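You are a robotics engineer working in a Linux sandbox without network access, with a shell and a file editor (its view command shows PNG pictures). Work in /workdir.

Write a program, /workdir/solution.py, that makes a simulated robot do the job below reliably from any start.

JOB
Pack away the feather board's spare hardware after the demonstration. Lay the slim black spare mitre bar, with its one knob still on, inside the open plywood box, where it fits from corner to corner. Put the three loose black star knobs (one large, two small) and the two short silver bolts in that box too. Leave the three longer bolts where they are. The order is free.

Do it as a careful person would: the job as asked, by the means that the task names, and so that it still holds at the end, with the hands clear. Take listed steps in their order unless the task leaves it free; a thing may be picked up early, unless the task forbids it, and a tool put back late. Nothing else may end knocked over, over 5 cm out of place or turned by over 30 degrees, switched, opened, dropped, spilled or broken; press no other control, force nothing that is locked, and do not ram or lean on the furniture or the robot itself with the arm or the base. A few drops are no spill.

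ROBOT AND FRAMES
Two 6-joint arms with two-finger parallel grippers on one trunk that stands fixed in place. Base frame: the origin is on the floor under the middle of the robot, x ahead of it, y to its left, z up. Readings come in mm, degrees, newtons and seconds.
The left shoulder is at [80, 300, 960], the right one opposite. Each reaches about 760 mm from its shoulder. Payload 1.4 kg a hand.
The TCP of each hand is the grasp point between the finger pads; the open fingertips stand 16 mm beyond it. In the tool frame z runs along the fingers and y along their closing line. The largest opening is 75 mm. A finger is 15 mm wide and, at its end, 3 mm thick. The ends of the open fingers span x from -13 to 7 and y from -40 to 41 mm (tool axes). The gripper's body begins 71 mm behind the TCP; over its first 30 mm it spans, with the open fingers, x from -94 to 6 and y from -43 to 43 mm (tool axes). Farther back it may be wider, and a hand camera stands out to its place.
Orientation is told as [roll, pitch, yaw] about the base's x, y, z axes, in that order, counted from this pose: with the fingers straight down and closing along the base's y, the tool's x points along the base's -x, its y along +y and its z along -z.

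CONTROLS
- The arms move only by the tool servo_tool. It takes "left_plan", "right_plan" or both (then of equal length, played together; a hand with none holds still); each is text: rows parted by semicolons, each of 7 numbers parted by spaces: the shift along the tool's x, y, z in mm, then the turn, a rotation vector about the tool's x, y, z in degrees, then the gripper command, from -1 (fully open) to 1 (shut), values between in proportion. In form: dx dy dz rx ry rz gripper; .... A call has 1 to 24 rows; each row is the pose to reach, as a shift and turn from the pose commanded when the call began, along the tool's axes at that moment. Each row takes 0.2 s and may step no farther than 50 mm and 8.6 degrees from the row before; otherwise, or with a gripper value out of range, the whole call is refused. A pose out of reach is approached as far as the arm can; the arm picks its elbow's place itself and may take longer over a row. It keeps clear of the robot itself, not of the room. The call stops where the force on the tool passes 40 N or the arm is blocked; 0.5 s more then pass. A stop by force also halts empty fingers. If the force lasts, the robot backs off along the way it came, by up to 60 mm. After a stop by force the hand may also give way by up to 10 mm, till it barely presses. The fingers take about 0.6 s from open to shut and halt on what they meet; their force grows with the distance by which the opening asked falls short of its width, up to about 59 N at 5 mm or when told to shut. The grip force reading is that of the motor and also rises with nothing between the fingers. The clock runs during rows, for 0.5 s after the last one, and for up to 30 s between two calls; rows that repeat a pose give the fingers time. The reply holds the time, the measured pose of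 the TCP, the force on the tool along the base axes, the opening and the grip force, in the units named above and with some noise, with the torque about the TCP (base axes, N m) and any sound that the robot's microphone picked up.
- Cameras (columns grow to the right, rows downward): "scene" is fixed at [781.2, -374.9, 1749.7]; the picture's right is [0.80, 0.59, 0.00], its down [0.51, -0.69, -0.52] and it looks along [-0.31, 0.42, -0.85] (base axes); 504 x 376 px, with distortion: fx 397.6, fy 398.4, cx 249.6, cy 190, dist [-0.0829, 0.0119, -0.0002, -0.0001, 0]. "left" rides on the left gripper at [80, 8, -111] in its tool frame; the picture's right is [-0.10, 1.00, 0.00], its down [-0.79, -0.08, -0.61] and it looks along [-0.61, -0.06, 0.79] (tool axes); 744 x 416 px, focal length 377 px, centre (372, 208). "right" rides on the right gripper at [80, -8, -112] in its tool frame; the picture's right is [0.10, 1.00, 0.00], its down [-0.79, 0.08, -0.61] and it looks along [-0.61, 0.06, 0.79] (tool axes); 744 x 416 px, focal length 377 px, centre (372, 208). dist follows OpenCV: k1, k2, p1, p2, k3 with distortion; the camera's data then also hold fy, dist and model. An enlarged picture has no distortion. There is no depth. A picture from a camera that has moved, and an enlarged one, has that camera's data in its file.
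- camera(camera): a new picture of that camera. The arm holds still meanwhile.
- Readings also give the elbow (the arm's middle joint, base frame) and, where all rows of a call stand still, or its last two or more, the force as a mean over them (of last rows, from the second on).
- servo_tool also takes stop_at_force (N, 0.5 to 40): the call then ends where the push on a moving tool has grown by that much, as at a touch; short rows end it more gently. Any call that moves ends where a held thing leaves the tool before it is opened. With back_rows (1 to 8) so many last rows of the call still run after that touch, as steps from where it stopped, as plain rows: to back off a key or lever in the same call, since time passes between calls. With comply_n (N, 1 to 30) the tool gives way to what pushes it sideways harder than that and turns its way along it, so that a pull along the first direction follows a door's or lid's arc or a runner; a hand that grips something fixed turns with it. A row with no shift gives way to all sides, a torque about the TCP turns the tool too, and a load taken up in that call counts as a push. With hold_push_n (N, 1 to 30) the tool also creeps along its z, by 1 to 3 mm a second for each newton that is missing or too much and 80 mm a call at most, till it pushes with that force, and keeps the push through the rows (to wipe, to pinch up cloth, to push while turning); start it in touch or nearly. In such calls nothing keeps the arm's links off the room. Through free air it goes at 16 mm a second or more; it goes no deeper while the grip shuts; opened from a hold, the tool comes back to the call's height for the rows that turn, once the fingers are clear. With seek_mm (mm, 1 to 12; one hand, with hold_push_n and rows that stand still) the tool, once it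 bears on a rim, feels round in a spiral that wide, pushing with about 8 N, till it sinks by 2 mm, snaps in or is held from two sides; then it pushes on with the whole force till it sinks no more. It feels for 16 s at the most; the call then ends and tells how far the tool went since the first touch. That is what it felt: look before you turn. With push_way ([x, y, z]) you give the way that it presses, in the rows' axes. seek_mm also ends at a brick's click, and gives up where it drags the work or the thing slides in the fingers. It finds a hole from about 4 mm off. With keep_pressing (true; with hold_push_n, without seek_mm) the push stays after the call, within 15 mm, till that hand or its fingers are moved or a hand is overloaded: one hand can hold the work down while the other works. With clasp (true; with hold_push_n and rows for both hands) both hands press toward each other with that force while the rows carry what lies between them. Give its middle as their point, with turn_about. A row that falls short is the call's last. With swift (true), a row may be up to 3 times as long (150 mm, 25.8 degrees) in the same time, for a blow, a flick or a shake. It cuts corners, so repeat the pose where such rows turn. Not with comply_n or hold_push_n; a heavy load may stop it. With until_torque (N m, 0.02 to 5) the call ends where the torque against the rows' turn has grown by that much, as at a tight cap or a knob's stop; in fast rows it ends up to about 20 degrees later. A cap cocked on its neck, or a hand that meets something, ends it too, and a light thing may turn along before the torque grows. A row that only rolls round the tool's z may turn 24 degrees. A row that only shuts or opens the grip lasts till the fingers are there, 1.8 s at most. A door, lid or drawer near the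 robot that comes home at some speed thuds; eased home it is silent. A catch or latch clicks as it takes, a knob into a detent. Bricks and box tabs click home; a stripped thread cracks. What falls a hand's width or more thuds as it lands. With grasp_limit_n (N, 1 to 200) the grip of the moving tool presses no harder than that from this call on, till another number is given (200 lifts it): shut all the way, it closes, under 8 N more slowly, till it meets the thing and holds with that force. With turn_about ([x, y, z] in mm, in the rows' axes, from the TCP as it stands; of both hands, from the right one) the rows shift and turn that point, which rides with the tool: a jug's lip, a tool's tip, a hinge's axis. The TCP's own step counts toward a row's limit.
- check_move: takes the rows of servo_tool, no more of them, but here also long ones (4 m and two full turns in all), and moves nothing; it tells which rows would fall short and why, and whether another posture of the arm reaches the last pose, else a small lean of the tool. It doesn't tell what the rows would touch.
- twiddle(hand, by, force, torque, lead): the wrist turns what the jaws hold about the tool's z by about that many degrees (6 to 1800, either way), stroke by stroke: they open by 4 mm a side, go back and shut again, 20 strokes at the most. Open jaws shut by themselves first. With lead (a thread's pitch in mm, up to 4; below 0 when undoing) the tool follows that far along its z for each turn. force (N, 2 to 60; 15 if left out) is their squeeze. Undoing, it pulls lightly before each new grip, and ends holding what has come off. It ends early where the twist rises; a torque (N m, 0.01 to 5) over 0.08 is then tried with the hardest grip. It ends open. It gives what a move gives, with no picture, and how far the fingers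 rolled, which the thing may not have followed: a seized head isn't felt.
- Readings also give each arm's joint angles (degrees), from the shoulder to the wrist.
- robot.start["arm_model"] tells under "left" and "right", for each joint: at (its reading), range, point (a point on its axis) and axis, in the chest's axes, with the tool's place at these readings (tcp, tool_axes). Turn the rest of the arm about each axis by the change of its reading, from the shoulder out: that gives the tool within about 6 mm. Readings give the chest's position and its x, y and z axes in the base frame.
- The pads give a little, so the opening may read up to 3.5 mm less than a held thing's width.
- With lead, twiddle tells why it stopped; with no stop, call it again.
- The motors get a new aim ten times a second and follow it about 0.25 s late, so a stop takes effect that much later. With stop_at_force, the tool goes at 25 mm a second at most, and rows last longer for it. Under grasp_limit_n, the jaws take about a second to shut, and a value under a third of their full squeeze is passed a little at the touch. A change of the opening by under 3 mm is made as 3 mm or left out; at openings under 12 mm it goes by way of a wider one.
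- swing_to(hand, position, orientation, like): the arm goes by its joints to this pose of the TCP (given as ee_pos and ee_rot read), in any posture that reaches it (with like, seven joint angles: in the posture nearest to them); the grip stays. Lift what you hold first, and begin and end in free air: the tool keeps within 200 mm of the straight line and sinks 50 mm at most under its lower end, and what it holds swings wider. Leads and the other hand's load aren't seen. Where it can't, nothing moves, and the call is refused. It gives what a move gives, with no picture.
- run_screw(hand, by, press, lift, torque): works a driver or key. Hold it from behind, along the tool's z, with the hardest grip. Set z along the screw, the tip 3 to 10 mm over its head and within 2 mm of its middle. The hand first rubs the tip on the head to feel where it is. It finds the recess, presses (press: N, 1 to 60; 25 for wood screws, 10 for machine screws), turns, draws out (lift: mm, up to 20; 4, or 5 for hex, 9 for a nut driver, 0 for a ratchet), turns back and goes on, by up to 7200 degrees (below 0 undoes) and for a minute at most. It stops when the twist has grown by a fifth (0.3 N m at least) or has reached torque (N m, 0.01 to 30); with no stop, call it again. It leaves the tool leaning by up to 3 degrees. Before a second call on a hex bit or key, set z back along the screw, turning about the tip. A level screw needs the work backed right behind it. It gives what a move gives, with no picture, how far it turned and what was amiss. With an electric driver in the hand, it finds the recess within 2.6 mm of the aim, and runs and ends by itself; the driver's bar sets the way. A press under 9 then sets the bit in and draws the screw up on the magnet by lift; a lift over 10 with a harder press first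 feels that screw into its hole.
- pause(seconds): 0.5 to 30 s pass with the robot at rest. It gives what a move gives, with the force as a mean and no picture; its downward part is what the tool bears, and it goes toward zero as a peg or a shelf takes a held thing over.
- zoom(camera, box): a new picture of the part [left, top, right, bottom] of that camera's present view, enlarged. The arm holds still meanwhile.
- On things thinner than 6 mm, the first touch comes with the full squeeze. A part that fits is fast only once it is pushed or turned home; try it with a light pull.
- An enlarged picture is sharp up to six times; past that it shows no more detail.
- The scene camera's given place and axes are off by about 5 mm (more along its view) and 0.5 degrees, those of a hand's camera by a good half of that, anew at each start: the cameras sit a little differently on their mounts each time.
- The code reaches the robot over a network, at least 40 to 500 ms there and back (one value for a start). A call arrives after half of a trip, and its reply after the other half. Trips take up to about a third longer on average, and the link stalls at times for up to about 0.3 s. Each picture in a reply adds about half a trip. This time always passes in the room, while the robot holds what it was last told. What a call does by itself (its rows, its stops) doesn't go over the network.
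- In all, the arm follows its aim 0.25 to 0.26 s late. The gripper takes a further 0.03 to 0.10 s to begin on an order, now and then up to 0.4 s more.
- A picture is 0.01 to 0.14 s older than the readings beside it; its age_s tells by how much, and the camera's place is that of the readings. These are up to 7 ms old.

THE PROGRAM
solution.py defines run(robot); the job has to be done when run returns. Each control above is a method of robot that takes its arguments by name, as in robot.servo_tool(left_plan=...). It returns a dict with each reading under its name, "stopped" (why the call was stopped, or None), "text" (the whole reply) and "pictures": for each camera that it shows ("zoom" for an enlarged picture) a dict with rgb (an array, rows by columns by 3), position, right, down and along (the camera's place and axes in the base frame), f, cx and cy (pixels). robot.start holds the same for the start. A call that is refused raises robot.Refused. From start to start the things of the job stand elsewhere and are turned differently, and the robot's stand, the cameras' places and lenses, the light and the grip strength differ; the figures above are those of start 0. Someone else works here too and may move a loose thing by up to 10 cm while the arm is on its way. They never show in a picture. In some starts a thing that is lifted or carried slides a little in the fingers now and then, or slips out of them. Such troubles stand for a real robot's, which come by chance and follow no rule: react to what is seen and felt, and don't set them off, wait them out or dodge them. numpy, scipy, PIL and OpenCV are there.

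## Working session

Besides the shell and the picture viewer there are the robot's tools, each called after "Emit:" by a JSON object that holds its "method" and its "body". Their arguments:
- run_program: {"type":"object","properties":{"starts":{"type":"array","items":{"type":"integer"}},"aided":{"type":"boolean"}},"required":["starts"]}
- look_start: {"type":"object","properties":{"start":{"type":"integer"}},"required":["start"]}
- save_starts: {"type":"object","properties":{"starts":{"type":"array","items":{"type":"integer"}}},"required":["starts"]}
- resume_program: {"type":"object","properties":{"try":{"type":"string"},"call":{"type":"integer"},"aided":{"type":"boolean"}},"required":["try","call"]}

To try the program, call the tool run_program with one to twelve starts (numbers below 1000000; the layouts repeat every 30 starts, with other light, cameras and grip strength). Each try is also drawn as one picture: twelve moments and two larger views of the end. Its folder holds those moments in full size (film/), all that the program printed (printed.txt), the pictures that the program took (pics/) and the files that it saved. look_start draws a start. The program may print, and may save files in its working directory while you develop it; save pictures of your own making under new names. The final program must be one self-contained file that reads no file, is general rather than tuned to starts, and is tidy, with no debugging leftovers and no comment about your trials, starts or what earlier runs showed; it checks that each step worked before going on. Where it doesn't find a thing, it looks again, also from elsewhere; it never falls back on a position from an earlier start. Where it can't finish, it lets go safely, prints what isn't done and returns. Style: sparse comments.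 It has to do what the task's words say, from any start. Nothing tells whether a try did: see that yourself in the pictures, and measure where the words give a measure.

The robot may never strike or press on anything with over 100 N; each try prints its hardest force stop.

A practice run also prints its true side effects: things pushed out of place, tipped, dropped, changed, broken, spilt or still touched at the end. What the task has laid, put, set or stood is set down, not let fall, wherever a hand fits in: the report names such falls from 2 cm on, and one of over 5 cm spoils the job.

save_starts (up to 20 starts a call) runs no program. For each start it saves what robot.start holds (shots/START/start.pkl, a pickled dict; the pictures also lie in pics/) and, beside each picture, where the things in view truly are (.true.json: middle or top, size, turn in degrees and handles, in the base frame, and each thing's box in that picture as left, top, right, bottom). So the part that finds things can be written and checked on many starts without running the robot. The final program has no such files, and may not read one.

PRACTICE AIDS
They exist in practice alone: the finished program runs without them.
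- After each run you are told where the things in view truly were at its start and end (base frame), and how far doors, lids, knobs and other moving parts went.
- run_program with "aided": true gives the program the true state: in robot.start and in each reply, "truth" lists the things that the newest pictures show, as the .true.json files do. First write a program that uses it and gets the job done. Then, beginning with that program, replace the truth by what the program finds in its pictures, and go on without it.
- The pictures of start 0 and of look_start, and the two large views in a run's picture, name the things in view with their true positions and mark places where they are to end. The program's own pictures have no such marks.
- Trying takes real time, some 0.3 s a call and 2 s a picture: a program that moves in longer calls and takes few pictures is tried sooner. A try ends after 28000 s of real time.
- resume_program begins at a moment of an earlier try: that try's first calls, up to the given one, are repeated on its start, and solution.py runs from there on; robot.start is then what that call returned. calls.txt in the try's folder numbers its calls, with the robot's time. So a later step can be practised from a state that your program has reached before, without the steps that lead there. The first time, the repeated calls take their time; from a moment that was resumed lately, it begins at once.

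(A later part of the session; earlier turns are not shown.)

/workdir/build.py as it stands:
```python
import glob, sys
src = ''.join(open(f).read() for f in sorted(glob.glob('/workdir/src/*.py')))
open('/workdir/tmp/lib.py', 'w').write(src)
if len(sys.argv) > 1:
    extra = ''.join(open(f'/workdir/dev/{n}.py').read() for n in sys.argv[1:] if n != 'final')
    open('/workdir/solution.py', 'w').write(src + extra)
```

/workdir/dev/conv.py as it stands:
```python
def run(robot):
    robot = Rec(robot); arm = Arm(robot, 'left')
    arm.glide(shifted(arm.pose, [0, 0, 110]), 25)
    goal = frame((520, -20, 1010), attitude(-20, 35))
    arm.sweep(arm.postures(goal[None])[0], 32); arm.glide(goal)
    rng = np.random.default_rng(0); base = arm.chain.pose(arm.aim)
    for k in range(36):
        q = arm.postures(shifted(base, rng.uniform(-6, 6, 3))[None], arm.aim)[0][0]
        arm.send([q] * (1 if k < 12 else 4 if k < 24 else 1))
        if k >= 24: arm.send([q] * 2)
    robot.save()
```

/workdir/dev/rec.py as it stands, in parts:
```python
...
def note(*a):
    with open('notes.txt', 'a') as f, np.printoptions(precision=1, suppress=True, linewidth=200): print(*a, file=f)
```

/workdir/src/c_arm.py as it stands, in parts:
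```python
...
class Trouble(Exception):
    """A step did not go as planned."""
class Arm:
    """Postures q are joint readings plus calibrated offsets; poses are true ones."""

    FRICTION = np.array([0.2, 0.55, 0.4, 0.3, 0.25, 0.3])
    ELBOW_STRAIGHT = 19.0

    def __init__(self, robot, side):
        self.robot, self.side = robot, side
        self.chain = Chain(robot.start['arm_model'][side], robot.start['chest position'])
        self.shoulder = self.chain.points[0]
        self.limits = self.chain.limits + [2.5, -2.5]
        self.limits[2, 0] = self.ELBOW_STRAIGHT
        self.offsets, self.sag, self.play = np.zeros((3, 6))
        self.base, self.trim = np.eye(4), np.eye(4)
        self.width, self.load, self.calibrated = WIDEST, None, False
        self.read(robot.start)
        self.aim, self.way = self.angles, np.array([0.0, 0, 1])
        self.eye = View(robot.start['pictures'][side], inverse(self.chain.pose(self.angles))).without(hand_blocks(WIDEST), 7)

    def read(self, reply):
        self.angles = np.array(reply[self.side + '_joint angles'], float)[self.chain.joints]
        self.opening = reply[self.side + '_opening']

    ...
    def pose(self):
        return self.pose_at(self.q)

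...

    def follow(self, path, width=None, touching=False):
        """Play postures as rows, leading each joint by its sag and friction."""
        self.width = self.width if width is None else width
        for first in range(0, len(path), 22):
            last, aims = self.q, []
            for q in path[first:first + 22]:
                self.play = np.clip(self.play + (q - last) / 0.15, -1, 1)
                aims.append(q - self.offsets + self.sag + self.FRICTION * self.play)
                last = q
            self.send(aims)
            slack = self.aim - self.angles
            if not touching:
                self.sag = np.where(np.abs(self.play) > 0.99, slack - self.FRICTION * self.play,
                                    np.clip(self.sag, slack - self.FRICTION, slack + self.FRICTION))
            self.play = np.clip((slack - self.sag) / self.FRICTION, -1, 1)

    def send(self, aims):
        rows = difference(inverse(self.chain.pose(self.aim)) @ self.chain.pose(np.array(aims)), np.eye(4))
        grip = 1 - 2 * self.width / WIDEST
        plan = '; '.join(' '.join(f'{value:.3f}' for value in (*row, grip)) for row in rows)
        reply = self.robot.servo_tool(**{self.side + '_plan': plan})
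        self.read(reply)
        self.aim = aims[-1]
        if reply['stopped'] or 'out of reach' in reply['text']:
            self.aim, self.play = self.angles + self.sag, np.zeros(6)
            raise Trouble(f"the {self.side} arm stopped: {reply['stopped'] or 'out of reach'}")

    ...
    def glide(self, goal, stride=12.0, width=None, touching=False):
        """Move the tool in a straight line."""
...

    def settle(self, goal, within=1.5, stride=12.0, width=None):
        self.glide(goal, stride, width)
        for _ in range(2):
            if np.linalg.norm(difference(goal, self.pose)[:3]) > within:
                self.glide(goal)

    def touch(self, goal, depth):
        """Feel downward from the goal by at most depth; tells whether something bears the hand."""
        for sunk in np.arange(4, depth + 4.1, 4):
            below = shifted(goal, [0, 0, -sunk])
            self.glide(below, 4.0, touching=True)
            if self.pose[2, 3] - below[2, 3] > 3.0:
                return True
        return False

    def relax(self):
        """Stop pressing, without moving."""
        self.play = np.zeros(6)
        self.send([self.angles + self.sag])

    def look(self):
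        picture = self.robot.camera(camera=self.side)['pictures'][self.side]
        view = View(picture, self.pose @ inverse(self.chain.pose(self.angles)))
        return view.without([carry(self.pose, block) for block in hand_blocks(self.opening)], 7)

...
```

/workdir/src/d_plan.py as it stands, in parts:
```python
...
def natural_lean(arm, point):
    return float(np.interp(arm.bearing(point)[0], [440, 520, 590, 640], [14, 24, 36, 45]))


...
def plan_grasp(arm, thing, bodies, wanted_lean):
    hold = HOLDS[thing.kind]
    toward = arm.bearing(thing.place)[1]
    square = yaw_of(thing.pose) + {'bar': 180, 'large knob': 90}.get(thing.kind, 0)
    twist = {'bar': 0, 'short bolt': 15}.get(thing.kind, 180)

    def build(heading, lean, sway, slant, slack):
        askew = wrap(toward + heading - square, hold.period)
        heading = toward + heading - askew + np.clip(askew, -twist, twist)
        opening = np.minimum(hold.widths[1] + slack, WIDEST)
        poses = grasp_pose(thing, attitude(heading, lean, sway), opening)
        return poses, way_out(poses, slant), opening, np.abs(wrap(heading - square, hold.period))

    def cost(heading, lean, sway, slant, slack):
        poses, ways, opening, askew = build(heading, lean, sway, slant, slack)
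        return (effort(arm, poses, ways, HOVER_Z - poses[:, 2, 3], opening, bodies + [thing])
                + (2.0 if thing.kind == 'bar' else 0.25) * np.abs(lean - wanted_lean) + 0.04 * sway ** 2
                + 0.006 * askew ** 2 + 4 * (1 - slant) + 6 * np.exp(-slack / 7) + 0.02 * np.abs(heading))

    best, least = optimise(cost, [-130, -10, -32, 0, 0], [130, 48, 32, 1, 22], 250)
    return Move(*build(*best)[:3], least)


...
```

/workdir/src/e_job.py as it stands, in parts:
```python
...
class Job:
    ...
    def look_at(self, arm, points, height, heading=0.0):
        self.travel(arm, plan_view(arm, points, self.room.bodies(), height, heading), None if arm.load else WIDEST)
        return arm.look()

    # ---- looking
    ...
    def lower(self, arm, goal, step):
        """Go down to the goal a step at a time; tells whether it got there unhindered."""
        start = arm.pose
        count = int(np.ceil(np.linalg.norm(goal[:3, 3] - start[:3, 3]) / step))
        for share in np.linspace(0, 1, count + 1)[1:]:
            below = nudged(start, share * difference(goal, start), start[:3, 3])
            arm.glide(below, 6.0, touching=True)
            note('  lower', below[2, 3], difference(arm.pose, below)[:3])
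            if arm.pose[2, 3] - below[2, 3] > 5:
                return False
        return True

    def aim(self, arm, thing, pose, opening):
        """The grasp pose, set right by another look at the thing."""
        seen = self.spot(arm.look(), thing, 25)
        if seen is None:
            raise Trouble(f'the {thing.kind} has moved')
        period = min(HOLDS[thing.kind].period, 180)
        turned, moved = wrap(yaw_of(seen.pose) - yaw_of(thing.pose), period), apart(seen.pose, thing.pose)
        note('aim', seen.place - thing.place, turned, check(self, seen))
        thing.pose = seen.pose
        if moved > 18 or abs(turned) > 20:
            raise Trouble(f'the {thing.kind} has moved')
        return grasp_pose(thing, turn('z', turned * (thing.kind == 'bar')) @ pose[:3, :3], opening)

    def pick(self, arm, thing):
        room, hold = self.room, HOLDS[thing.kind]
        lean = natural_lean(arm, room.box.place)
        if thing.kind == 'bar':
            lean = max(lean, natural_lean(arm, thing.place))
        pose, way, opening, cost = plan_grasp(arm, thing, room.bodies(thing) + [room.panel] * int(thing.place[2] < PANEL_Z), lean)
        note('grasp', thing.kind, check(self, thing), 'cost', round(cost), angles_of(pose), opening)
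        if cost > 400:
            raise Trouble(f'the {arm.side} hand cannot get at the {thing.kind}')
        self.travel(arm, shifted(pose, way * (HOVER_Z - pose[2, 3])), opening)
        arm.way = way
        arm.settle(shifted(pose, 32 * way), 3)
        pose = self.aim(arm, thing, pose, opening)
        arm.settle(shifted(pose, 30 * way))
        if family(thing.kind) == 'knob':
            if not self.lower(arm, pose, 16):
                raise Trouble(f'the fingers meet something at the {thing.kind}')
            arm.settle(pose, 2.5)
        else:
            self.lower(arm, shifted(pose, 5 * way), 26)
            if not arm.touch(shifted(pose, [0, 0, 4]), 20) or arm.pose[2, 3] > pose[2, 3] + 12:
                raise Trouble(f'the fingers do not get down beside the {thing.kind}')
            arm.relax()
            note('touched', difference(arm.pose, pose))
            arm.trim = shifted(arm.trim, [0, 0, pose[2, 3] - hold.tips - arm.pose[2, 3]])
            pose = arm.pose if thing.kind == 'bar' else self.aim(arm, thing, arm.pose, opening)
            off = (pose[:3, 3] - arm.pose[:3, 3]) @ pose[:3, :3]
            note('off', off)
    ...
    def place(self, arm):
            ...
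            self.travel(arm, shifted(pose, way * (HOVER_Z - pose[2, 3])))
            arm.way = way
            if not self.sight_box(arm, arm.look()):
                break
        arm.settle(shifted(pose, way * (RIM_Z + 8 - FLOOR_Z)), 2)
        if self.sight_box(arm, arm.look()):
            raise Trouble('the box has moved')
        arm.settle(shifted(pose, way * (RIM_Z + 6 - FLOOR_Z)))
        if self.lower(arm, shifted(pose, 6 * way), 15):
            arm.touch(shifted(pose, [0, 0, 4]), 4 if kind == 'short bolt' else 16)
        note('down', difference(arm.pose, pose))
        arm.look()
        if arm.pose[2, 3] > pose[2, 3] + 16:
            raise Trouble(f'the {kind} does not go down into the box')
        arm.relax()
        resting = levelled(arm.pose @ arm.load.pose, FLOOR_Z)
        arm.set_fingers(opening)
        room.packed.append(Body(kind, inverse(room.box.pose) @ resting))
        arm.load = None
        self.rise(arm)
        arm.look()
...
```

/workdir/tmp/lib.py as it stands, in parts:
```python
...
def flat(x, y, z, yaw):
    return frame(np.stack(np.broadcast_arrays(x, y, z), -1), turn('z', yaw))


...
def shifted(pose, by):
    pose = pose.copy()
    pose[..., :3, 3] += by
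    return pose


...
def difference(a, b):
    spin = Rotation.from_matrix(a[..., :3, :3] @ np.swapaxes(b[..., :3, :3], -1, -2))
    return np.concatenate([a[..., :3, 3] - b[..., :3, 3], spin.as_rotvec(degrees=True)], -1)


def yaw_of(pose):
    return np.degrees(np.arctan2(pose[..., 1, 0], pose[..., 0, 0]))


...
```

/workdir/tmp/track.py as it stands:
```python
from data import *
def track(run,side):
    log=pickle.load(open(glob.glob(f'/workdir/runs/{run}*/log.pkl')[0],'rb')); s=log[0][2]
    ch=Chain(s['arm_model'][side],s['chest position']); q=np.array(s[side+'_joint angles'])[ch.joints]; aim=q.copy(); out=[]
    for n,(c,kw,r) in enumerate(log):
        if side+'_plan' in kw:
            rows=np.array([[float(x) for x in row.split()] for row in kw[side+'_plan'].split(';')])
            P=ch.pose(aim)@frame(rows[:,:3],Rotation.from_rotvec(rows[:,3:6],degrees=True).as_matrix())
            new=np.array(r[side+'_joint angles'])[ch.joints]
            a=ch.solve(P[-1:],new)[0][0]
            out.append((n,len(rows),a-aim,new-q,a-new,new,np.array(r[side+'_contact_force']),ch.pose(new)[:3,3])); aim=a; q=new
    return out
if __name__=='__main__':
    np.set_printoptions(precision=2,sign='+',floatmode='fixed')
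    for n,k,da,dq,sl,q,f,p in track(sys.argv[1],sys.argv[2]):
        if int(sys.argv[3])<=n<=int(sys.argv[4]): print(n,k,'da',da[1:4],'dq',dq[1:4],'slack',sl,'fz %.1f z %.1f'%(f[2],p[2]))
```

Emit:
{"method": "run_program", "body": {"starts": [0]}}

```text
start 0: the program crashed; ended at 5 s after 2 calls; force stops 0; side effects: none; picture: runs/013_start0/film.png
truly, at the start (base frame, mm): spare mitre bar middle [589.0, 127.0, 918.0], turned 144.0 degrees; plywood box top [510.0, -70.0, 875.0], turned 90.0 degrees; large star knob middle [577.0, 210.0, 905.0], turned 110.0 degrees; plywood box middle [510.0, -70.0, 901.0], turned 90.0 degrees; small four-lobed knob middle [458.0, -330.0, 883.0], turned 56.0 degrees; small four-lobed knob middle [589.0, 298.0, 903.0], turned 71.0 degrees; short hex bolt middle [462.0, 103.0, 894.0], turned 179.0 degrees; short hex bolt middle [452.0, -218.0, 874.0], turned -180.0 degrees; threaded star knob middle [518.0, 178.0, 918.0], turned 144.0 degrees; fence lock lever middle [277.0, 438.0, 772.0], turned to -0.0 degrees (shut 0.0, open 70.0); tall board far knob middle [570.0, -227.0, 1013.0], turned to 0.0 degrees (shut 0.0, open 270.0); walnut panel middle [627.0, 208.0, 880.0], turned 88.0 degrees; hex bolt middle [635.0, 183.0, 894.0], turned -94.0 degrees; hex bolt middle [658.0, 230.0, 894.0], turned -116.0 degrees; hex bolt middle [652.0, 210.0, 894.0], turned -102.0 degrees; tall board comb middle [696.0, -262.0, 939.0], slid to 0.0 (shut 0.0, open 9.0)
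truly, at the end (base frame, mm): spare mitre bar middle [589.0, 127.0, 918.0], turned 144.0 degrees; plywood box top [510.0, -70.0, 875.0], turned 90.0 degrees; large star knob middle [577.0, 210.0, 905.0], turned 110.0 degrees; plywood box middle [510.0, -70.0, 901.0], turned 90.0 degrees; small four-lobed knob middle [458.0, -330.0, 883.0], turned 56.0 degrees; small four-lobed knob middle [589.0, 298.0, 903.0], turned 71.0 degrees; short hex bolt middle [462.0, 103.0, 894.0], turned 179.0 degrees; short hex bolt middle [452.0, -218.0, 874.0], turned -180.0 degrees; threaded star knob middle [518.0, 178.0, 918.0], turned 144.0 degrees; tall board far knob middle [570.0, -227.0, 1013.0], turned to 0.0 degrees (shut 0.0, open 270.0); hex bolt middle [635.0, 183.0, 894.0], turned -94.0 degrees; hold-down arm middle [672.0, -229.0, 1041.0], turned to -0.0 degrees (shut 0.0, open 60.0); flat board far knob middle [759.0, -105.0, 909.0], turned to 0.0 degrees (shut 0.0, open 270.0); walnut panel middle [627.0, 208.0, 880.0], turned 88.0 degrees; hex bolt middle [652.0, 210.0, 894.0], turned -102.0 degrees; tall black feather board middle [697.0, -227.0, 944.0], turned -180.0 degrees
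truly, parts that move: fence lock lever turns from 0 (shut) to 70 (open) degrees: -0 at the start, -0 to -0 on the way, -0 at the end; tall board far knob turns from 0 (shut) to 270 (open) degrees: 0 at the start, 0 to 0 on the way, 0 at the end; tall board comb slides from 0 (shut) to 9 (open) mm: 0 at the start, 0 to 0 on the way, 0 at the end; hold-down arm turns from 0 (shut) to 60 (open) degrees: -0 at the start, -0 to -0 on the way, -0 at the end; flat board far knob turns from 0 (shut) to 270 (open) degrees: 0 at the start, 0 to 0 on the way, 0 at the end
Traceback (most recent call last):
  File "solution.py", line 1448, in run
    arm.sweep(arm.postures(goal[None])[0], 32); arm.glide(goal)
                                                ~~~~~~~~~^^^^^^
  File "solution.py", line 787, in glide
    raise Trouble(f'the {self.side} arm cannot reach')
<run_path>.Trouble: the left arm cannot reach
```

```bash
cd /workdir/tmp; python3 track.py 013 left 3 146 | tr -s ' '
```

```text
Traceback (most recent call last):
  File "/workdir/tmp/track.py", line 15, in <module>
    for n,k,da,dq,sl,q,f,p in track(sys.argv[1],sys.argv[2]):
                              ~~~~~^^^^^^^^^^^^^^^^^^^^^^^^^
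  File "/workdir/tmp/track.py", line 3, in track
    log=pickle.load(open(glob.glob(f'/workdir/runs/{run}*/log.pkl')[0],'rb')); s=log[0][2]
                         ~~~~~~~~~~~~~~~~~~~~~~~~~~~~~~~~~~~~~~~~~~^^^
IndexError: list index out of range
```

```bash
cd /workdir; sed -i 's/frame((520, -20, 1010), attitude(-20, 35))/frame((510, 10, 985), attitude(-20, 35))/' dev/conv.py; python3 build.py rec conv
```

```text
(no output)
```

Emit:
{"method": "run_program", "body": {"starts": [0], "aided": true}}

```text
start 0: the program ran to its end; ended at 54 s after 51 calls; force stops 0; side effects: none; picture: runs/014_start0/film.png
truly, at the start (base frame, mm): spare mitre bar middle [589.0, 127.0, 918.0], turned 144.0 degrees; plywood box top [510.0, -70.0, 875.0], turned 90.0 degrees; large star knob middle [577.0, 210.0, 905.0], turned 110.0 degrees; plywood box middle [510.0, -70.0, 901.0], turned 90.0 degrees; small four-lobed knob middle [458.0, -330.0, 883.0], turned 56.0 degrees; small four-lobed knob middle [589.0, 298.0, 903.0], turned 71.0 degrees; short hex bolt middle [462.0, 103.0, 894.0], turned 179.0 degrees; short hex bolt middle [452.0, -218.0, 874.0], turned -180.0 degrees; threaded star knob middle [518.0, 178.0, 918.0], turned 144.0 degrees; fence lock lever middle [277.0, 438.0, 772.0], turned to -0.0 degrees (shut 0.0, open 70.0); tall board far knob middle [570.0, -227.0, 1013.0], turned to 0.0 degrees (shut 0.0, open 270.0); walnut panel middle [627.0, 208.0, 880.0], turned 88.0 degrees; hex bolt middle [635.0, 183.0, 894.0], turned -94.0 degrees; hex bolt middle [658.0, 230.0, 894.0], turned -116.0 degrees; hex bolt middle [652.0, 210.0, 894.0], turned -102.0 degrees; tall board comb middle [696.0, -262.0, 939.0], slid to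 0.0 (shut 0.0, open 9.0)
truly, at the end (base frame, mm): spare mitre bar middle [589.0, 127.0, 918.0], turned 144.0 degrees; plywood box top [510.0, -70.0, 875.0], turned 90.0 degrees; large star knob middle [577.0, 210.0, 905.0], turned 110.0 degrees; plywood box middle [510.0, -70.0, 901.0], turned 90.0 degrees; small four-lobed knob middle [458.0, -330.0, 883.0], turned 56.0 degrees; small four-lobed knob middle [589.0, 298.0, 903.0], turned 71.0 degrees; short hex bolt middle [462.0, 103.0, 894.0], turned 179.0 degrees; short hex bolt middle [452.0, -218.0, 874.0], turned -180.0 degrees; threaded star knob middle [518.0, 178.0, 918.0], turned 144.0 degrees; tall board far knob middle [570.0, -227.0, 1013.0], turned to 0.0 degrees (shut 0.0, open 270.0); hex bolt middle [635.0, 183.0, 894.0], turned -94.0 degrees; walnut panel middle [627.0, 208.0, 880.0], turned 88.0 degrees; hex bolt middle [652.0, 210.0, 894.0], turned -102.0 degrees; hex bolt middle [658.0, 230.0, 894.0], turned -116.0 degrees; flat board far knob middle [759.0, -105.0, 909.0], turned to 0.0 degrees (shut 0.0, open 270.0); small board magnet knob middle [792.0, 2.0, 915.0], turned to -0.0 degrees (shut 0.0, open 180.0)
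truly, parts that move: fence lock lever turns from 0 (shut) to 70 (open) degrees: -0 at the start, -0 to -0 on the way, -0 at the end; tall board far knob turns from 0 (shut) to 270 (open) degrees: 0 at the start, 0 to 0 on the way, 0 at the end; tall board comb slides from 0 (shut) to 9 (open) mm: 0 at the start, 0 to 0 on the way, 0 at the end; flat board far knob turns from 0 (shut) to 270 (open) degrees: 0 at the start, 0 to 0 on the way, 0 at the end; small board magnet knob turns from 0 (shut) to 180 (open) degrees: -0 at the start, -0 to -0 on the way, -0 at the end
```

```bash
cd /workdir/tmp; python3 track.py 014 left 3 146 | tr -s ' '; head -c 1500 ../runs/014_start0/moves.txt
```

```text
3 1 da [-1.87 +2.21 -0.49] dq [-0.30 +2.60 -0.70] slack [-0.36 -1.32 +0.03 -0.26 +0.51 +0.31] fz 1.7 z 973.9
4 1 da [+0.65 +0.18 -0.81] dq [+0.00 +0.10 -0.80] slack [-0.19 -0.66 +0.11 -0.27 +0.51 +0.45] fz 0.1 z 974.7
5 1 da [-2.57 +1.84 +0.71] dq [-2.30 +1.60 +0.20] slack [-0.14 -0.93 +0.35 +0.24 +0.52 +0.32] fz 2.4 z 985.2
6 1 da [+1.78 -1.90 +0.08] dq [+0.10 -1.00 +0.00] slack [-0.22 +0.75 -0.55 +0.32 +0.31 +0.01] fz -2.0 z 990.4
7 1 da [+0.52 +0.63 -1.20] dq [+0.50 +0.10 -0.60] slack [-0.18 +0.77 -0.02 -0.28 +0.10 -0.20] fz 2.1 z 986.4
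8 1 da [+2.05 -5.48 +3.56] dq [+2.20 -4.80 +2.80] slack [+0.31 +0.62 -0.70 +0.48 +0.46 +0.33] fz -4.9 z 990.9
9 1 da [-4.19 +7.52 -3.39] dq [-2.30 +6.60 -2.50] slack [+0.07 -1.27 +0.22 -0.41 +0.31 +0.06] fz 3.4 z 975.9
10 1 da [+1.03 -0.29 -0.69] dq [-0.10 +0.30 -0.90] slack [+0.20 -0.14 -0.37 -0.20 +0.46 +0.32] fz -2.0 z 976.5
11 1 da [-0.72 -0.52 +1.22] dq [-0.10 -0.10 +0.50] slack [+0.14 -0.76 -0.79 +0.52 +0.37 +0.19] fz -1.4 z 977.1
12 1 da [+2.45 -5.04 +2.58] dq [+0.70 -5.30 +2.50] slack [+0.09 +0.99 -0.53 +0.61 +0.34 +0.15] fz -4.7 z 998.7
13 1 da [+0.25 +0.56 -0.89] dq [+0.60 -0.10 -0.10] slack [-0.26 +0.64 +0.13 -0.18 +0.07 -0.30] fz 2.7 z 994.1
14 1 da [-0.64 +2.49 -1.78] dq [+0.10 +2.40 -1.60] slack [+0.12 -0.11 +0.23 -0.36 +0.30 +0.19] fz 3.9 z 981.4
15 1 da [-0.09 -0.34 +0.40] dq [+0.00 +0.00 +0.00] slack [+0.03 -0.19 -0.11 +0.04 +0.29 +0.03] fz -1.2 z 981.4
16 4 da [-1.13 +0.15 +0.94] dq [-0.20 +0.00 +0.60] slack [-0.12 -1.12 +0.04 +0.38 +0.15 -0.18] fz 0.7 z 982.2
17 4 da [-0.11 +1.86 -1.69] dq [-0.30 +1.60 -0.90] slack [+0.07 -0.93 +0.30 -0.41 +0.33 +0.23] fz 2.0 z 976.7
18 4 da [+1.30 -2.35 +1.06] dq [+0.00 -1.20 +0.30] slack [+0.16 +0.37 -0.85 +0.35 +0.38 +0.31] fz -2.4 z 983.5
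19 4 da [+1.40 -3.00 +1.58] dq [+1.00 -3.00 +1.30] slack [+0.16 +0.77 -0.85 +0.63 +0.32 +0.22] fz -2.2 z 990.4
20 4 da [-3.82 +5.90 -2.09] dq [-1.60 +4.60 -0.90] slack [+0.08 -1.44 +0.45 -0.56 +0.28 +0.15] fz 1.2 z 978.5
21 4 da [-0.01 +2.03 -2.04] dq [-0.60 +2.20 -2.30] slack [-0.00 -0.85 +0.28 -0.30 +0.27 +0.00] fz 1.4 z 974.3
22 4 da [+2.06 -4.50 +2.53] dq [+0.30 -3.80 +1.80] slack [+0.29 +0.91 -0.42 +0.44 +0.52 +0.37] fz -1.0 z 991.7
23 4 da [+1.03 -0.61 -0.48] dq [+1.40 -0.40 -0.10] slack [+0.03 +0.54 -0.63 +0.06 +0.26 +0.08] fz -2.2 z 981.8
24 4 da [-1.14 +1.79 -0.61] dq [-0.10 +0.80 -0.20] slack [+0.18 -0.51 +0.37 -0.35 +0.46 +0.28] fz 3.7 z 978.2
25 4 da [+0.72 -2.80 +2.05] dq [+0.00 -1.90 +1.40] slack [+0.02 +0.21 -0.53 +0.30 +0.31 +0.06] fz -2.9 z 987.3
26 4 da [-2.77 +5.44 -2.73] dq [-1.30 +4.70 -2.00] slack [-0.25 -1.26 +0.21 -0.43 +0.15 -0.24] fz 0.4 z 973.8
27 4 da [+0.71 -2.72 +2.07] dq [+0.00 -1.60 +1.10] slack [+0.01 -0.55 -0.91 +0.54 +0.30 +0.15] fz -2.5 z 981.7
28 1 da [+0.07 +1.08 -1.23] dq [+0.00 +0.00 -0.50] slack [-0.36 -0.48 +0.17 -0.19 +0.03 -0.31] fz 1.2 z 982.5
29 2 da [+0.00 -0.00 +0.00] dq [+0.00 +0.00 +0.00] slack [-0.26 -0.48 +0.17 -0.19 +0.03 -0.31] fz 2.0 z 982.5
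30 1 da [+1.01 -3.04 +2.09] dq [+0.00 -1.90 +1.30] slack [-0.04 +0.52 -0.97 +0.60 +0.16 +0.04] fz -5.0 z 991.8
31 2 da [-0.00 +0.00 -0.00] dq [+0.00 +0.00 +0.00] slack [-0.04 +0.52 -0.97 +0.60 +0.16 +0.04] fz -2.5 z 991.8
32 1 da [+1.91 -2.54 +0.60] dq [+1.50 -2.50 +0.60] slack [-0.17 +0.93 -1.01 +0.60 +0.14 -0.15] fz -3.4 z 992.5
33 2 da [-0.00 +0.00 +0.00] dq [+0.00 +0.00 +0.00] slack [-0.17 +0.93 -1.01 +0.60 +0.14 -0.15] fz -2.4 z 992.5
34 1 da [-1.63 +2.65 -0.99] dq [-0.10 +1.80 -0.50] slack [+0.01 -0.60 -0.16 +0.11 +0.19 +0.08] fz 2.7 z 983.4
35 2 da [+0.00 -0.00 +0.00] dq [+0.00 +0.00 +0.00] slack [+0.01 -0.60 -0.16 +0.11 +0.19 +0.08] fz 1.0 z 983.4
36 1 da [-0.77 +1.48 -0.74] dq [-0.20 +0.90 -0.20] slack [-0.07 -1.16 +0.42 -0.43 +0.19 -0.07] fz 2.7 z 980.0
37 2 da [+0.00 -0.00 +0.00] dq [+0.00 +0.00 +0.00] slack [-0.07 -1.16 +0.42 -0.43 +0.19 -0.07] fz 1.9 z 980.0
38 1 da [+3.14 -5.32 +2.22] dq [+1.00 -4.60 +1.30] slack [+0.06 +0.98 -0.30 +0.50 +0.28 +0.20] fz -3.8 z 996.7
39 2 da [+0.00 +0.00 -0.00] dq [+0.00 +0.00 +0.00] slack [+0.06 +0.98 -0.30 +0.50 +0.28 +0.20] fz -2.3 z 996.7
40 1 da [-2.45 +6.12 -3.79] dq [-0.20 +5.70 -2.80] slack [-0.26 -1.27 +0.12 -0.49 +0.00 -0.25] fz 1.3 z 968.7
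41 2 da [+0.00 -0.00 +0.00] dq [+0.10 +0.00 +0.00] slack [-0.26 -1.37 +0.12 -0.49 -0.10 -0.25] fz 0.7 z 967.8
42 1 da [+0.39 -3.26 +2.87] dq [-0.40 -2.30 +1.80] slack [-0.23 -0.58 -0.85 +0.58 +0.02 -0.22] fz -0.6 z 982.2
43 2 da [-0.00 +0.00 -0.00] dq [+0.00 +0.00 +0.00] slack [-0.23 -0.58 -0.85 +0.58 +0.02 -0.22] fz -2.2 z 982.2
44 1 da [-2.30 +3.98 -1.61] dq [-1.90 +2.80 -0.80] slack [+0.15 -0.98 +0.33 -0.23 +0.25 +0.17] fz 2.7 z 983.7
45 2 da [+0.00 +0.00 -0.00] dq [+0.00 +0.00 +0.00] slack [+0.05 -0.98 +0.33 -0.23 +0.25 +0.17] fz 2.8 z 983.7
46 1 da [+2.76 -2.75 -0.00] dq [+0.80 -1.60 -0.20] slack [+0.11 +0.98 -0.82 -0.03 +0.28 +0.21] fz -1.9 z 986.6
47 2 da [-0.00 +0.00 -0.00] dq [+0.10 -0.10 +0.00] slack [+0.11 +0.88 -0.72 -0.03 +0.28 +0.21] fz -1.6 z 986.3
48 1 da [-1.01 +1.60 -0.65] dq [+0.00 +0.70 -0.50] slack [-0.11 -0.13 +0.18 -0.18 -0.01 -0.12] fz 2.5 z 982.9
49 2 da [-0.00 +0.00 +0.00] dq [+0.00 +0.00 +0.00] slack [-0.11 -0.13 +0.18 -0.18 -0.01 -0.12] fz 0.4 z 982.9
50 1 da [+0.68 -2.98 +2.40] dq [+0.00 -1.70 +1.60] slack [+0.28 +0.55 -1.10 +0.62 +0.43 +0.34] fz -0.9 z 990.4
51 2 da [+0.00 -0.00 +0.00] dq [+0.00 +0.00 +0.00] slack [+0.28 +0.55 -1.10 +0.62 +0.43 +0.34] fz -2.4 z 990.4head: cannot open '../runs/014_start0/moves.txt' for reading: No such file or directory
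```

```bash
cd /workdir && python3 - <<'EOF'
s=open('src/c_arm.py').read()
s=s.replace("""    FRICTION = np.array([0.2, 0.55, 0.4, 0.3, 0.25, 0.3])
""","")
s=s.replace("""        self.offsets, self.sag, self.play = np.zeros((3, 6))
""","""        self.offsets, self.sag, self.play = np.zeros((3, 6))
        self.friction = np.array([0.2, 0.65, 0.4, 0.35, 0.25, 0.3])
""")
a=s.index("    def follow("); b=s.index("    def send(")
s=s[:a]+'''    def follow(self, path, width=None, touching=False):
        """Play postures as rows, leading each joint by its sag and friction, which are learnt on the way."""
        self.width = self.width if width is None else width
        for first in range(0, len(path), 22):
            last, before, aims = self.q, self.angles, []
            for q in path[first:first + 22]:
                self.play = np.clip(self.play + (q - last) / 0.15, -1, 1)
                aims.append(q - self.offsets + self.sag + self.friction * self.play)
                last = q
            self.send(aims)
            slack = self.aim - self.angles
            if not touching:
                sliding = (np.abs(self.play) > 0.99) & (np.abs(self.angles - before) > 0.15)
                surprise = slack - self.sag - np.where(sliding, self.friction * self.play,
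                                                       np.clip(slack - self.sag, -self.friction, self.friction))
                self.sag += 0.45 * surprise
                self.friction = np.clip(self.friction + 0.2 * surprise * self.play * sliding, 0.1, 1.2)
            self.play = np.clip((slack - self.sag) / self.friction, -1, 1)

'''+s[b:]
a=s.index("    def touch("); b=s.index("    def relax(")
s=s[:a]+'''    def touch(self, goal, depth):
        """Feel downward from the goal by at most depth; tells whether something bears the hand."""
        for sunk in np.arange(4, depth + 0.1, 4):
            below, before = shifted(goal, [0, 0, -sunk]), self.pose[2, 3]
            self.glide(below, 4.0, touching=True)
            lag, sank = self.pose[2, 3] - below[2, 3], before - self.pose[2, 3]
            note('   touch', lag, sank)
            if lag > 7.5 or lag > 4.5 and sank < 1:
                return True
        return False

'''+s[b:]
s=s.replace("def settle(self, goal, within=1.5,","def settle(self, goal, within=2.2,")
open('src/c_arm.py','w').write(s)

s=open('src/d_plan.py').read()
s=s.replace("""(2.0 if thing.kind == 'bar' else 0.25) * np.abs(lean - wanted_lean) + 0.04 * sway ** 2""","""level * (6 * np.abs(lean - wanted_lean) + sway ** 2)""")
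s=s.replace("""    twist = {'bar': 0, 'short bolt': 15}.get(thing.kind, 180)
""","""    twist, level = {'bar': (0, 0.35), 'short bolt': (15, 0.06)}.get(thing.kind, (180, 0.04))
""")
open('src/d_plan.py','w').write(s)

s=open('src/e_job.py').read()
s=s.replace("if arm.pose[2, 3] - below[2, 3] > 5:","if arm.pose[2, 3] - below[2, 3] > 8:")
s=s.replace("            note('  lower', below[2, 3], difference(arm.pose, below)[:3])\n","            note('   lower', difference(arm.pose, below)[:3])\n")
s=s.replace("""        if seen is None:
            raise Trouble(f'the {thing.kind} has moved')
""","""        if seen is None and thing.kind == 'short bolt':
            return pose
        if seen is None:
            raise Trouble(f'the {thing.kind} has moved')
""")
s=s.replace("""        thing.pose = seen.pose
        if moved > 18 or abs(turned) > 20:
""","""        thing.pose = flat(*seen.place, yaw_of(thing.pose) + turned * (thing.kind != 'short bolt'))
        if moved > 18 or abs(turned) > 25:
""")
s=s.replace("""            lean = max(lean, natural_lean(arm, thing.place))
""","""            lean = max(lean, natural_lean(arm, thing.place))
        elif thing.kind == 'short bolt':
            lean = max(lean - 20, 12)
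""")
a=s.index("            self.lower(arm, shifted(pose, 5 * way), 26)"); b=s.index("        sink = ")
s=s[:a]+'''            self.lower(arm, shifted(pose, 3 * way), 15)
            if not arm.touch(pose, 24) or arm.pose[2, 3] > pose[2, 3] + 12:
                raise Trouble(f'the fingers do not get down beside the {thing.kind}')
            arm.relax()
            note('touched', difference(arm.pose, pose))
            arm.trim = shifted(arm.trim, [0, 0, pose[2, 3] - hold.tips - arm.pose[2, 3]])
'''+s[b:]
s=s.replace("""        if self.lower(arm, shifted(pose, 6 * way), 15):
            arm.touch(shifted(pose, [0, 0, 4]), 4 if kind == 'short bolt' else 16)
""","""        if self.lower(arm, shifted(pose, 3 * way), 16):
            arm.touch(pose, 4 if kind == 'short bolt' else 16)
""")
s=s.replace("""        arm.look()
        if arm.pose[2, 3] > pose[2, 3] + 16""","""        if arm.pose[2, 3] > pose[2, 3] + 16""")
open('src/e_job.py','w').write(s)
EOF
python3 build.py rec main; cat > tmp/n.sh <<'EOF'
#!/bin/bash
# n.sh RUN [all]
for f in /workdir/runs/$1*/notes.txt; do echo "== $f"; if [ -n "$2" ]; then cat $f; else grep -v -E '\]    (lower|touch|bar|small|large|short|long) |\] (cal|rim|found|bar fit) ' $f; fi | tr -s ' ' | cut -c1-150; done
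EOF
chmod +x tmp/n.sh
```

```text
(no output)
```

Emit:
{"method": "run_program", "body": {"starts": [0,6], "aided": true}}

```text
start 0: the program ran to its end; ended at 361 s after 265 calls; force stops 0; side effects: none; picture: runs/015_start0/film.png
truly, at the start (base frame, mm): spare mitre bar middle [589.0, 127.0, 918.0], turned 144.0 degrees; plywood box top [510.0, -70.0, 875.0], turned 90.0 degrees; large star knob middle [577.0, 210.0, 905.0], turned 110.0 degrees; plywood box middle [510.0, -70.0, 901.0], turned 90.0 degrees; small four-lobed knob middle [458.0, -330.0, 883.0], turned 56.0 degrees; small four-lobed knob middle [589.0, 298.0, 903.0], turned 71.0 degrees; short hex bolt middle [462.0, 103.0, 894.0], turned 179.0 degrees; short hex bolt middle [452.0, -218.0, 874.0], turned -180.0 degrees; threaded star knob middle [518.0, 178.0, 918.0], turned 144.0 degrees; fence lock lever middle [277.0, 438.0, 772.0], turned to -0.0 degrees (shut 0.0, open 70.0); tall board far knob middle [570.0, -227.0, 1013.0], turned to 0.0 degrees (shut 0.0, open 270.0); walnut panel middle [627.0, 208.0, 880.0], turned 88.0 degrees; hex bolt middle [635.0, 183.0, 894.0], turned -94.0 degrees; hex bolt middle [658.0, 230.0, 894.0], turned -116.0 degrees; hex bolt middle [652.0, 210.0, 894.0], turned -102.0 degrees; tall board comb middle [696.0, -262.0, 939.0], slid to 0.0 (shut 0.0, open 9.0)
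truly, at the end (base frame, mm): spare mitre bar middle [520.0, -76.0, 903.0], turned 128.0 degrees; plywood box top [510.0, -70.0, 875.0], turned 90.0 degrees; large star knob middle [537.0, -60.0, 890.0], turned 108.0 degrees; plywood box middle [510.0, -70.0, 901.0], turned 90.0 degrees; small four-lobed knob middle [474.0, -77.0, 888.0], turned 44.0 degrees; small four-lobed knob middle [504.0, -124.0, 888.0], turned 13.0 degrees; short hex bolt middle [535.0, -13.0, 880.0], turned -107.0 degrees; fence lock lever middle [277.0, 438.0, 772.0], turned to -0.0 degrees (shut 0.0, open 70.0); tall board far knob middle [570.0, -227.0, 1013.0], turned to 0.0 degrees (shut 0.0, open 270.0); plywood board middle [594.0, 553.0, 879.0], turned 90.0 degrees; teal board fifth feather middle [515.0, 683.0, 880.0], turned to 0.0 degrees (shut 0.0, open 14.0); teal board fourth feather middle [539.0, 683.0, 880.0], turned to 0.0 degrees (shut 0.0, open 14.0); teal board third feather middle [563.0, 683.0, 880.0], turned to 0.0 degrees (shut 0.0, open 14.0)
truly, parts that move: fence lock lever turns from 0 (shut) to 70 (open) degrees: -0 at the start, -0 to -0 on the way, -0 at the end; tall board far knob turns from 0 (shut) to 270 (open) degrees: 0 at the start, 0 to 0 on the way, 0 at the end; tall board comb slides from 0 (shut) to 9 (open) mm: 0 at the start, 0 to 0 on the way, 0 at the end; hold-down arm turns from 0 (shut) to 60 (open) degrees: -0 at the start, -0 to -0 on the way, -0 at the end; tall board near knob turns from 0 (shut) to 270 (open) degrees: 0 at the start, 0 to 0 on the way, 0 at the end; teal board fifth feather turns from 0 (shut) to 14 (open) degrees: 0 at the start, 0 to 0 on the way, 0 at the end; teal board fourth feather turns from 0 (shut) to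 14 (open) degrees: 0 at the start, 0 to 0 on the way, 0 at the end; teal board third feather turns from 0 (shut) to 14 (open) degrees: 0 at the start, 0 to 0 on the way, 0 at the end

start 6: the program ran to its end; ended at 388 s after 263 calls; force stops 0; side effects: none; picture: runs/015_start6/film.png
truly, at the start (base frame, mm): spare mitre bar middle [589.0, 177.0, 918.0], turned 144.0 degrees; plywood box top [528.0, -8.0, 875.0], turned 176.0 degrees; large star knob middle [577.0, 260.0, 905.0], turned 110.0 degrees; plywood box middle [528.0, -8.0, 901.0], turned 176.0 degrees; small four-lobed knob middle [486.0, -314.0, 883.0], turned 13.0 degrees; small four-lobed knob middle [510.0, 330.0, 903.0], turned 3.0 degrees; short hex bolt middle [462.0, 153.0, 894.0], turned 179.0 degrees; short hex bolt middle [452.0, -168.0, 874.0], turned -180.0 degrees; fence lock lever middle [277.0, 488.0, 772.0], turned to -0.0 degrees (shut 0.0, open 70.0); threaded star knob middle [518.0, 228.0, 918.0], turned 144.0 degrees; tall board far knob middle [570.0, -177.0, 1013.0], turned to 0.0 degrees (shut 0.0, open 270.0); tall board comb middle [696.0, -212.0, 939.0], slid to 0.0 (shut 0.0, open 9.0); tall board side knob middle [675.0, -154.0, 930.0], turned to 0.0 degrees (shut 0.0, open 270.0); walnut panel middle [627.0, 258.0, 880.0], turned 88.0 degrees; tall black feather board middle [697.0, -177.0, 944.0], turned -180.0 degrees; hold-down arm middle [672.0, -179.0, 1041.0], turned to -0.0 degrees (shut 0.0, open 60.0)
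truly, at the end (base frame, mm): spare mitre bar middle [533.0, -14.0, 903.0], turned 138.0 degrees; plywood box top [528.0, -8.0, 875.0], turned 176.0 degrees; large star knob middle [527.0, -37.0, 890.0], turned 41.0 degrees; plywood box middle [528.0, -8.0, 901.0], turned 176.0 degrees; small four-lobed knob middle [569.0, 17.0, 888.0], turned 82.0 degrees; small four-lobed knob middle [472.0, -33.0, 888.0], turned -53.0 degrees; short hex bolt middle [595.0, -27.0, 880.0], turned -56.0 degrees; short hex bolt middle [524.0, 38.0, 879.0], turned 73.0 degrees; tall board far knob middle [570.0, -177.0, 1013.0], turned to 0.0 degrees (shut 0.0, open 270.0); plywood board middle [594.0, 603.0, 879.0], turned 90.0 degrees; walnut panel middle [627.0, 258.0, 880.0], turned 88.0 degrees
truly, parts that move: fence lock lever turns from 0 (shut) to 70 (open) degrees: -0 at the start, -0 to -0 on the way, -0 at the end; tall board far knob turns from 0 (shut) to 270 (open) degrees: 0 at the start, 0 to 0 on the way, 0 at the end; tall board comb slides from 0 (shut) to 9 (open) mm: 0 at the start, 0 to 0 on the way, 0 at the end; tall board side knob turns from 0 (shut) to 270 (open) degrees: 0 at the start, 0 to 0 on the way, 0 at the end; hold-down arm turns from 0 (shut) to 60 (open) degrees: -0 at the start, -0 to -0 on the way, -0 at the end; tall board near knob turns from 0 (shut) to 270 (open) degrees: 0 at the start, 0 to 0 on the way, 0 at the end; small board magnet knob turns from 0 (shut) to 180 (open) degrees: -0 at the start, -0 to -0 on the way, -0 at the end; small magnetic board comb slides from 0 (shut) to 8 (open) mm: -0 at the start, -0 to -0 on the way, -0 at the end
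```

```bash
cd /workdir; tmp/n.sh 015
```

```text
== /workdir/runs/015_start0/notes.txt
[14] box [511. -69. 933.] yaw 90 err [0.8 0.9] true yaw 90 tilt 0 z [870.0, 933.0] board [ 570. -226. 1022.] 0.0 panel [629.5 205.4 890. ]
[26] grasp bar [589. 131. 890.] yaw 145 err [0.2 4.4] true yaw 144 tilt 0 z [890.0, 946.0] cost 11 [-35. 35. 2.] 31.75
[29] aim [-4.1 -0.6 0. ] -0.57 [585. 131. 890.] yaw 144 err [-3.8 3.8] true yaw 144 tilt 0 z [890.0, 946.0]
[35] touched [ 0.4 1.2 -3. -0. -0.4 0.2]
[37] gripped 17.6 [ 0.7 0.9 -0.8 -0.1 -0.5 0.1]
[40] placing bar cost 9 [-53. 35. 1.] [ -2.7 -3.9 -57.8]
[54] down [ 1.3 -0.7 -3.6 -0.4 -0.5 0.1]
[58] placed [515. -73. 875.] yaw 127 err [-3.7 3.1] true yaw 128 tilt 0 z [875.0, 931.0]
[61] grasp large knob [582. 210. 890.] yaw 38 err [5.2 0.4] true yaw 110 tilt 0 z [890.0, 920.0] cost 1 [-10. 35. 1.] 75.0
[66] aim [ 0.2 -0.6 0. ] 0.0 [582. 210. 890.] yaw 38 err [ 5.4 -0.2] true yaw 110 tilt 0 z [890.0, 920.0]
[73] gripped 50.8 [ 0.2 -1.1 0.2 -0.1 -0. -0.2]
[76] placing large knob cost 16 [-13. 35. -4.] [ 6.3 -31.8 -57.3]
[90] down [ 0.3 -0.1 0.3 -0.3 -0.5 0. ]
[94] placed [544. -63. 875.] yaw 35 err [ 6.8 -3.4] true yaw 108 tilt 0 z [875.0, 905.0]
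[97] grasp small knob [589. 300. 890.] yaw 30 err [0.4 2. ] true yaw 71 tilt 0 z [890.0, 917.0] cost 2 [28. 35. 1.] 67.06
[100] aim [-5.4 -0.6 0. ] -4.0 [584. 299. 890.] yaw 26 err [-5. 1.4] true yaw 71 tilt 0 z [890.0, 917.0]
[109] gripped 35.2 [-1.3 0.3 -2.1 0.1 0.4 0.2]
[112] placing small knob cost 16 [-31. 36. -2.] [-52. 11.2 -57.7]
[121] down [-18.4 10.1 60.1 -0.9 -0.6 -0.2]
[121] TROUBLE the small knob does not go down into the box
[123] placing small knob cost 16 [-31. 36. -2.] [-52. 11.2 -57.7]
[135] down [ 0.7 -0.7 -3.1 -0.3 -0.3 -0.1]
[139] placed [ 500. -122. 875.] yaw -31 err [-3.6 1.7] true yaw 13 tilt 0 z [875.0, 902.0]
[153] grasp small knob [ 451. -333. 870.] yaw 8 err [-6.8 -3.2] true yaw 56 tilt 0 z [870.0, 897.0] cost 1 [ 4. 24. 1.] 67.76
[156] TROUBLE the small knob has moved
[163] grasp small knob [ 532. -378. 870.] yaw 14 err [-3. -1.8] true yaw 58 tilt 0 z [870.0, 897.0] cost 2 [13. 21. -1.] 60.48
[166] aim [-7.8 -1.4 0. ] 0.0 [ 524. -379. 870.] yaw 14 err [-10.8 -3.2] true yaw 58 tilt 0 z [870.0, 897.0]
[172] gripped 35.0 [ 1.5 -0.3 2.6 0.1 -0.3 0.2]
[175] placing small knob cost 2 [-1. 19. -1.] [-10.4 44.8 -57.7]
[186] down [ 1.9 2.3 4. 0.5 -0.9 0.2]
[190] placed [468. -76. 875.] yaw -1 err [-5.6 0.6] true yaw 44 tilt 0 z [875.0, 902.0]
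[194] grasp short bolt [460. 105. 890.] yaw 102 err [-2.2 1.8] true yaw 179 tilt 95 z [884.0, 904.0] cost 3 [-73. 15. 3.] 33.85
[199] aim [ 4.2 -3.4 0. ] -6.0 [464. 101. 890.] yaw 96 err [ 2. -1.6] true yaw 179 tilt 95 z [884.0, 904.0]
[206] touched [-3.1 1.9 -2.6 0.4 0.7 -0.1]
[208] gripped 4.6 [-2.2 2. -0.7 0.2 0.5 -0. ]
[211] placing short bolt cost 7 [ 1. 37. 5.] [ 57.2 -26.1 -51.2]
[223] down [-1.3 0.5 -4.5 0.2 0.4 -0.1]
[227] placed [535. -12. 875.] yaw 179 err [0.1 1. ] true yaw -107 tilt 96 z [870.0, 890.0]
[232] grasp short bolt [ 444. -218. 870.] yaw 81 err [-8.4 -0.4] true yaw -180 tilt 95 z [865.0, 884.0] cost 6 [-84. 13. 5.] 34.11
[242] touched [ 0.4 0.1 -5.4 0. -0.1 0.2]
[244] gripped 4.8 [ 0.2 0.1 -0.7 0. -0.1 0.2]
[247] placing short bolt cost 13 [ 75. 35. -13.] [ 68.4 -58.6 -48.4]
[259] down [-0.3 0.1 -3.1 -0. -0. 0. ]
[263] placed [570. -2. 875.] yaw -100 err [34.9 11. ] true yaw -107 tilt 96 z [870.0, 890.0]
== /workdir/runs/015_start6/notes.txt
[11] box [525. -2. 933.] yaw 175 err [-3.1 5.9] true yaw 176 tilt 0 z [870.0, 933.0] board [ 567. -170. 1022.] 0.0 panel [624.5 263.7 890. ]
[23] grasp bar [584. 186. 890.] yaw 145 err [-4.9 9.2] true yaw 144 tilt 0 z [890.0, 946.0] cost 8 [-35. 30. 1.] 31.82
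[26] aim [-2.6 -2.5 0. ] -0.9 [582. 184. 890.] yaw 144 err [-7.4 6.7] true yaw 144 tilt 0 z [890.0, 946.0]
[33] touched [ 1.8 -0.6 -0.7 -0.4 -0.9 0. ]
[35] gripped 17.4 [ 1.9 -0.7 -0.1 -0.4 -0.9 0.1]
[38] placing bar cost 10 [-42. 32. -0.] [ -2.4 4.4 -57.3]
[51] down [ 0.5 -0.5 -2.4 -0.1 -0.2 -0.1]
[55] placed [528. -8. 875.] yaw 138 err [-4.9 6.5] true yaw 138 tilt 0 z [875.0, 931.0]
[58] grasp large knob [577. 266. 890.] yaw 40 err [-0.2 5.6] true yaw 110 tilt 0 z [890.0, 920.0] cost 1 [-10. 30. -2.] 75.0
[61] aim [-1.4 -3.8 0. ] -6.0 [575. 262. 890.] yaw 34 err [-1.6 1.8] true yaw 110 tilt 0 z [890.0, 920.0]
[69] gripped 51.0 [ 2.2 0.4 0.8 0. -0.5 0. ]
[72] placing large knob cost 15 [-78. 31. 5.] [ 5.6 35. -57.1]
[83] down [ 1.3 0.2 0.7 -0.3 -0.1 0.1]
[87] placed [519. -35. 875.] yaw -34 err [-7.9 1.7] true yaw 41 tilt 0 z [875.0, 905.0]
[90] grasp small knob [504. 338. 890.] yaw 48 err [-6. 8.4] true yaw 3 tilt 0 z [890.0, 917.0] cost 1 [50. 30. 0.] 66.05
[93] aim [-3. -3. 0.] -2.0 [501. 335. 890.] yaw 46 err [-9. 5.4] true yaw 3 tilt 0 z [890.0, 917.0]
[100] gripped 35.4 [ 0.2 -0.7 -0.9 0.1 -0.1 0.2]
[103] placing small knob cost 9 [-7. 28. -2.] [ 57.7 28.6 -57.5]
[114] down [ 0.2 0.2 -1.1 -0.3 -0.4 0.1]
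[118] placed [465. -26. 875.] yaw -7 err [-6.6 7.3] true yaw -53 tilt 0 z [875.0, 902.0]
[132] grasp small knob [ 478. -311. 870.] yaw 58 err [-7.6 3.2] true yaw 13 tilt 0 z [870.0, 897.0] cost 1 [-32. 30. -0.] 69.0
[135] aim [-2.2 1.8 0. ] 2.0 [ 476. -309. 870.] yaw 60 err [-9.8 5. ] true yaw 13 tilt 0 z [870.0, 897.0]
[143] gripped 35.1 [-0. -0.8 0.7 0.2 0. -0.1]
[146] placing small knob cost 2 [36. 30. -1.] [-28. -26.6 -57.9]
[158] down [-7.3 -5.2 36.3 0.8 -1.1 -0. ]
[158] TROUBLE the small knob does not go down into the box
[160] placing small knob cost 2 [36. 30. -1.] [-28. -26.6 -57.9]
[172] down [ 3.8 2.2 1.9 0.8 -1.4 -0. ]
[176] placed [560. 25. 875.] yaw 126 err [-9. 8.1] true yaw 82 tilt 0 z [875.0, 902.0]
[186] TROUBLE the short bolt is not where it was seen
[191] grasp short bolt [ 442. -164. 870.] yaw -99 err [-10. 3.6] true yaw -180 tilt 95 z [865.0, 884.0] cost 2 [78. 11. -2.] 36.5
[194] aim [6.6 4.4 0. ] 6.0 [ 449. -160. 870.] yaw -93 err [-3.4 8. ] true yaw -180 tilt 95 z [865.0, 884.0]
[202] touched [-0.8 0.1 -1.8 0.2 -0.3 -0.1]
[204] gripped 4.5 [-1.2 -0. -0.1 0.2 -0.3 -0.1]
[207] placing short bolt cost 8 [-25. 19. 18.] [ 7.3 -46.9 -53.4]
[218] down [-0.8 -0.8 -0.3 0. -0.2 -0. ]
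[222] placed [520. 45. 875.] yaw 153 err [-4.5 6.8] true yaw 73 tilt 95 z [870.0, 889.0]
[230] grasp short bolt [454. 160. 890.] yaw 105 err [-8.2 6.6] true yaw 179 tilt 95 z [884.0, 904.0] cost 3 [-74. 14. 2.] 32.44
[233] aim [ 5.2 -4. 0. ] -9.0 [459. 156. 890.] yaw 96 err [-3. 2.6] true yaw 179 tilt 95 z [884.0, 904.0]
[239] touched [ 0.3 1.5 0.2 -0.2 -0.4 0.1]
[241] gripped 4.5 [ 0.1 1.5 -0.7 -0.2 -0.4 0.2]
[244] placing short bolt cost 15 [ 42. 21. -25.] [-69.9 16.1 -52.9]
[257] down [-0. 0.3 -2. -0.1 -0.4 0.1]
[261] placed [593. -24. 875.] yaw -135 err [-1.8 2.7] true yaw -56 tilt 96 z [870.0, 890.0]
```

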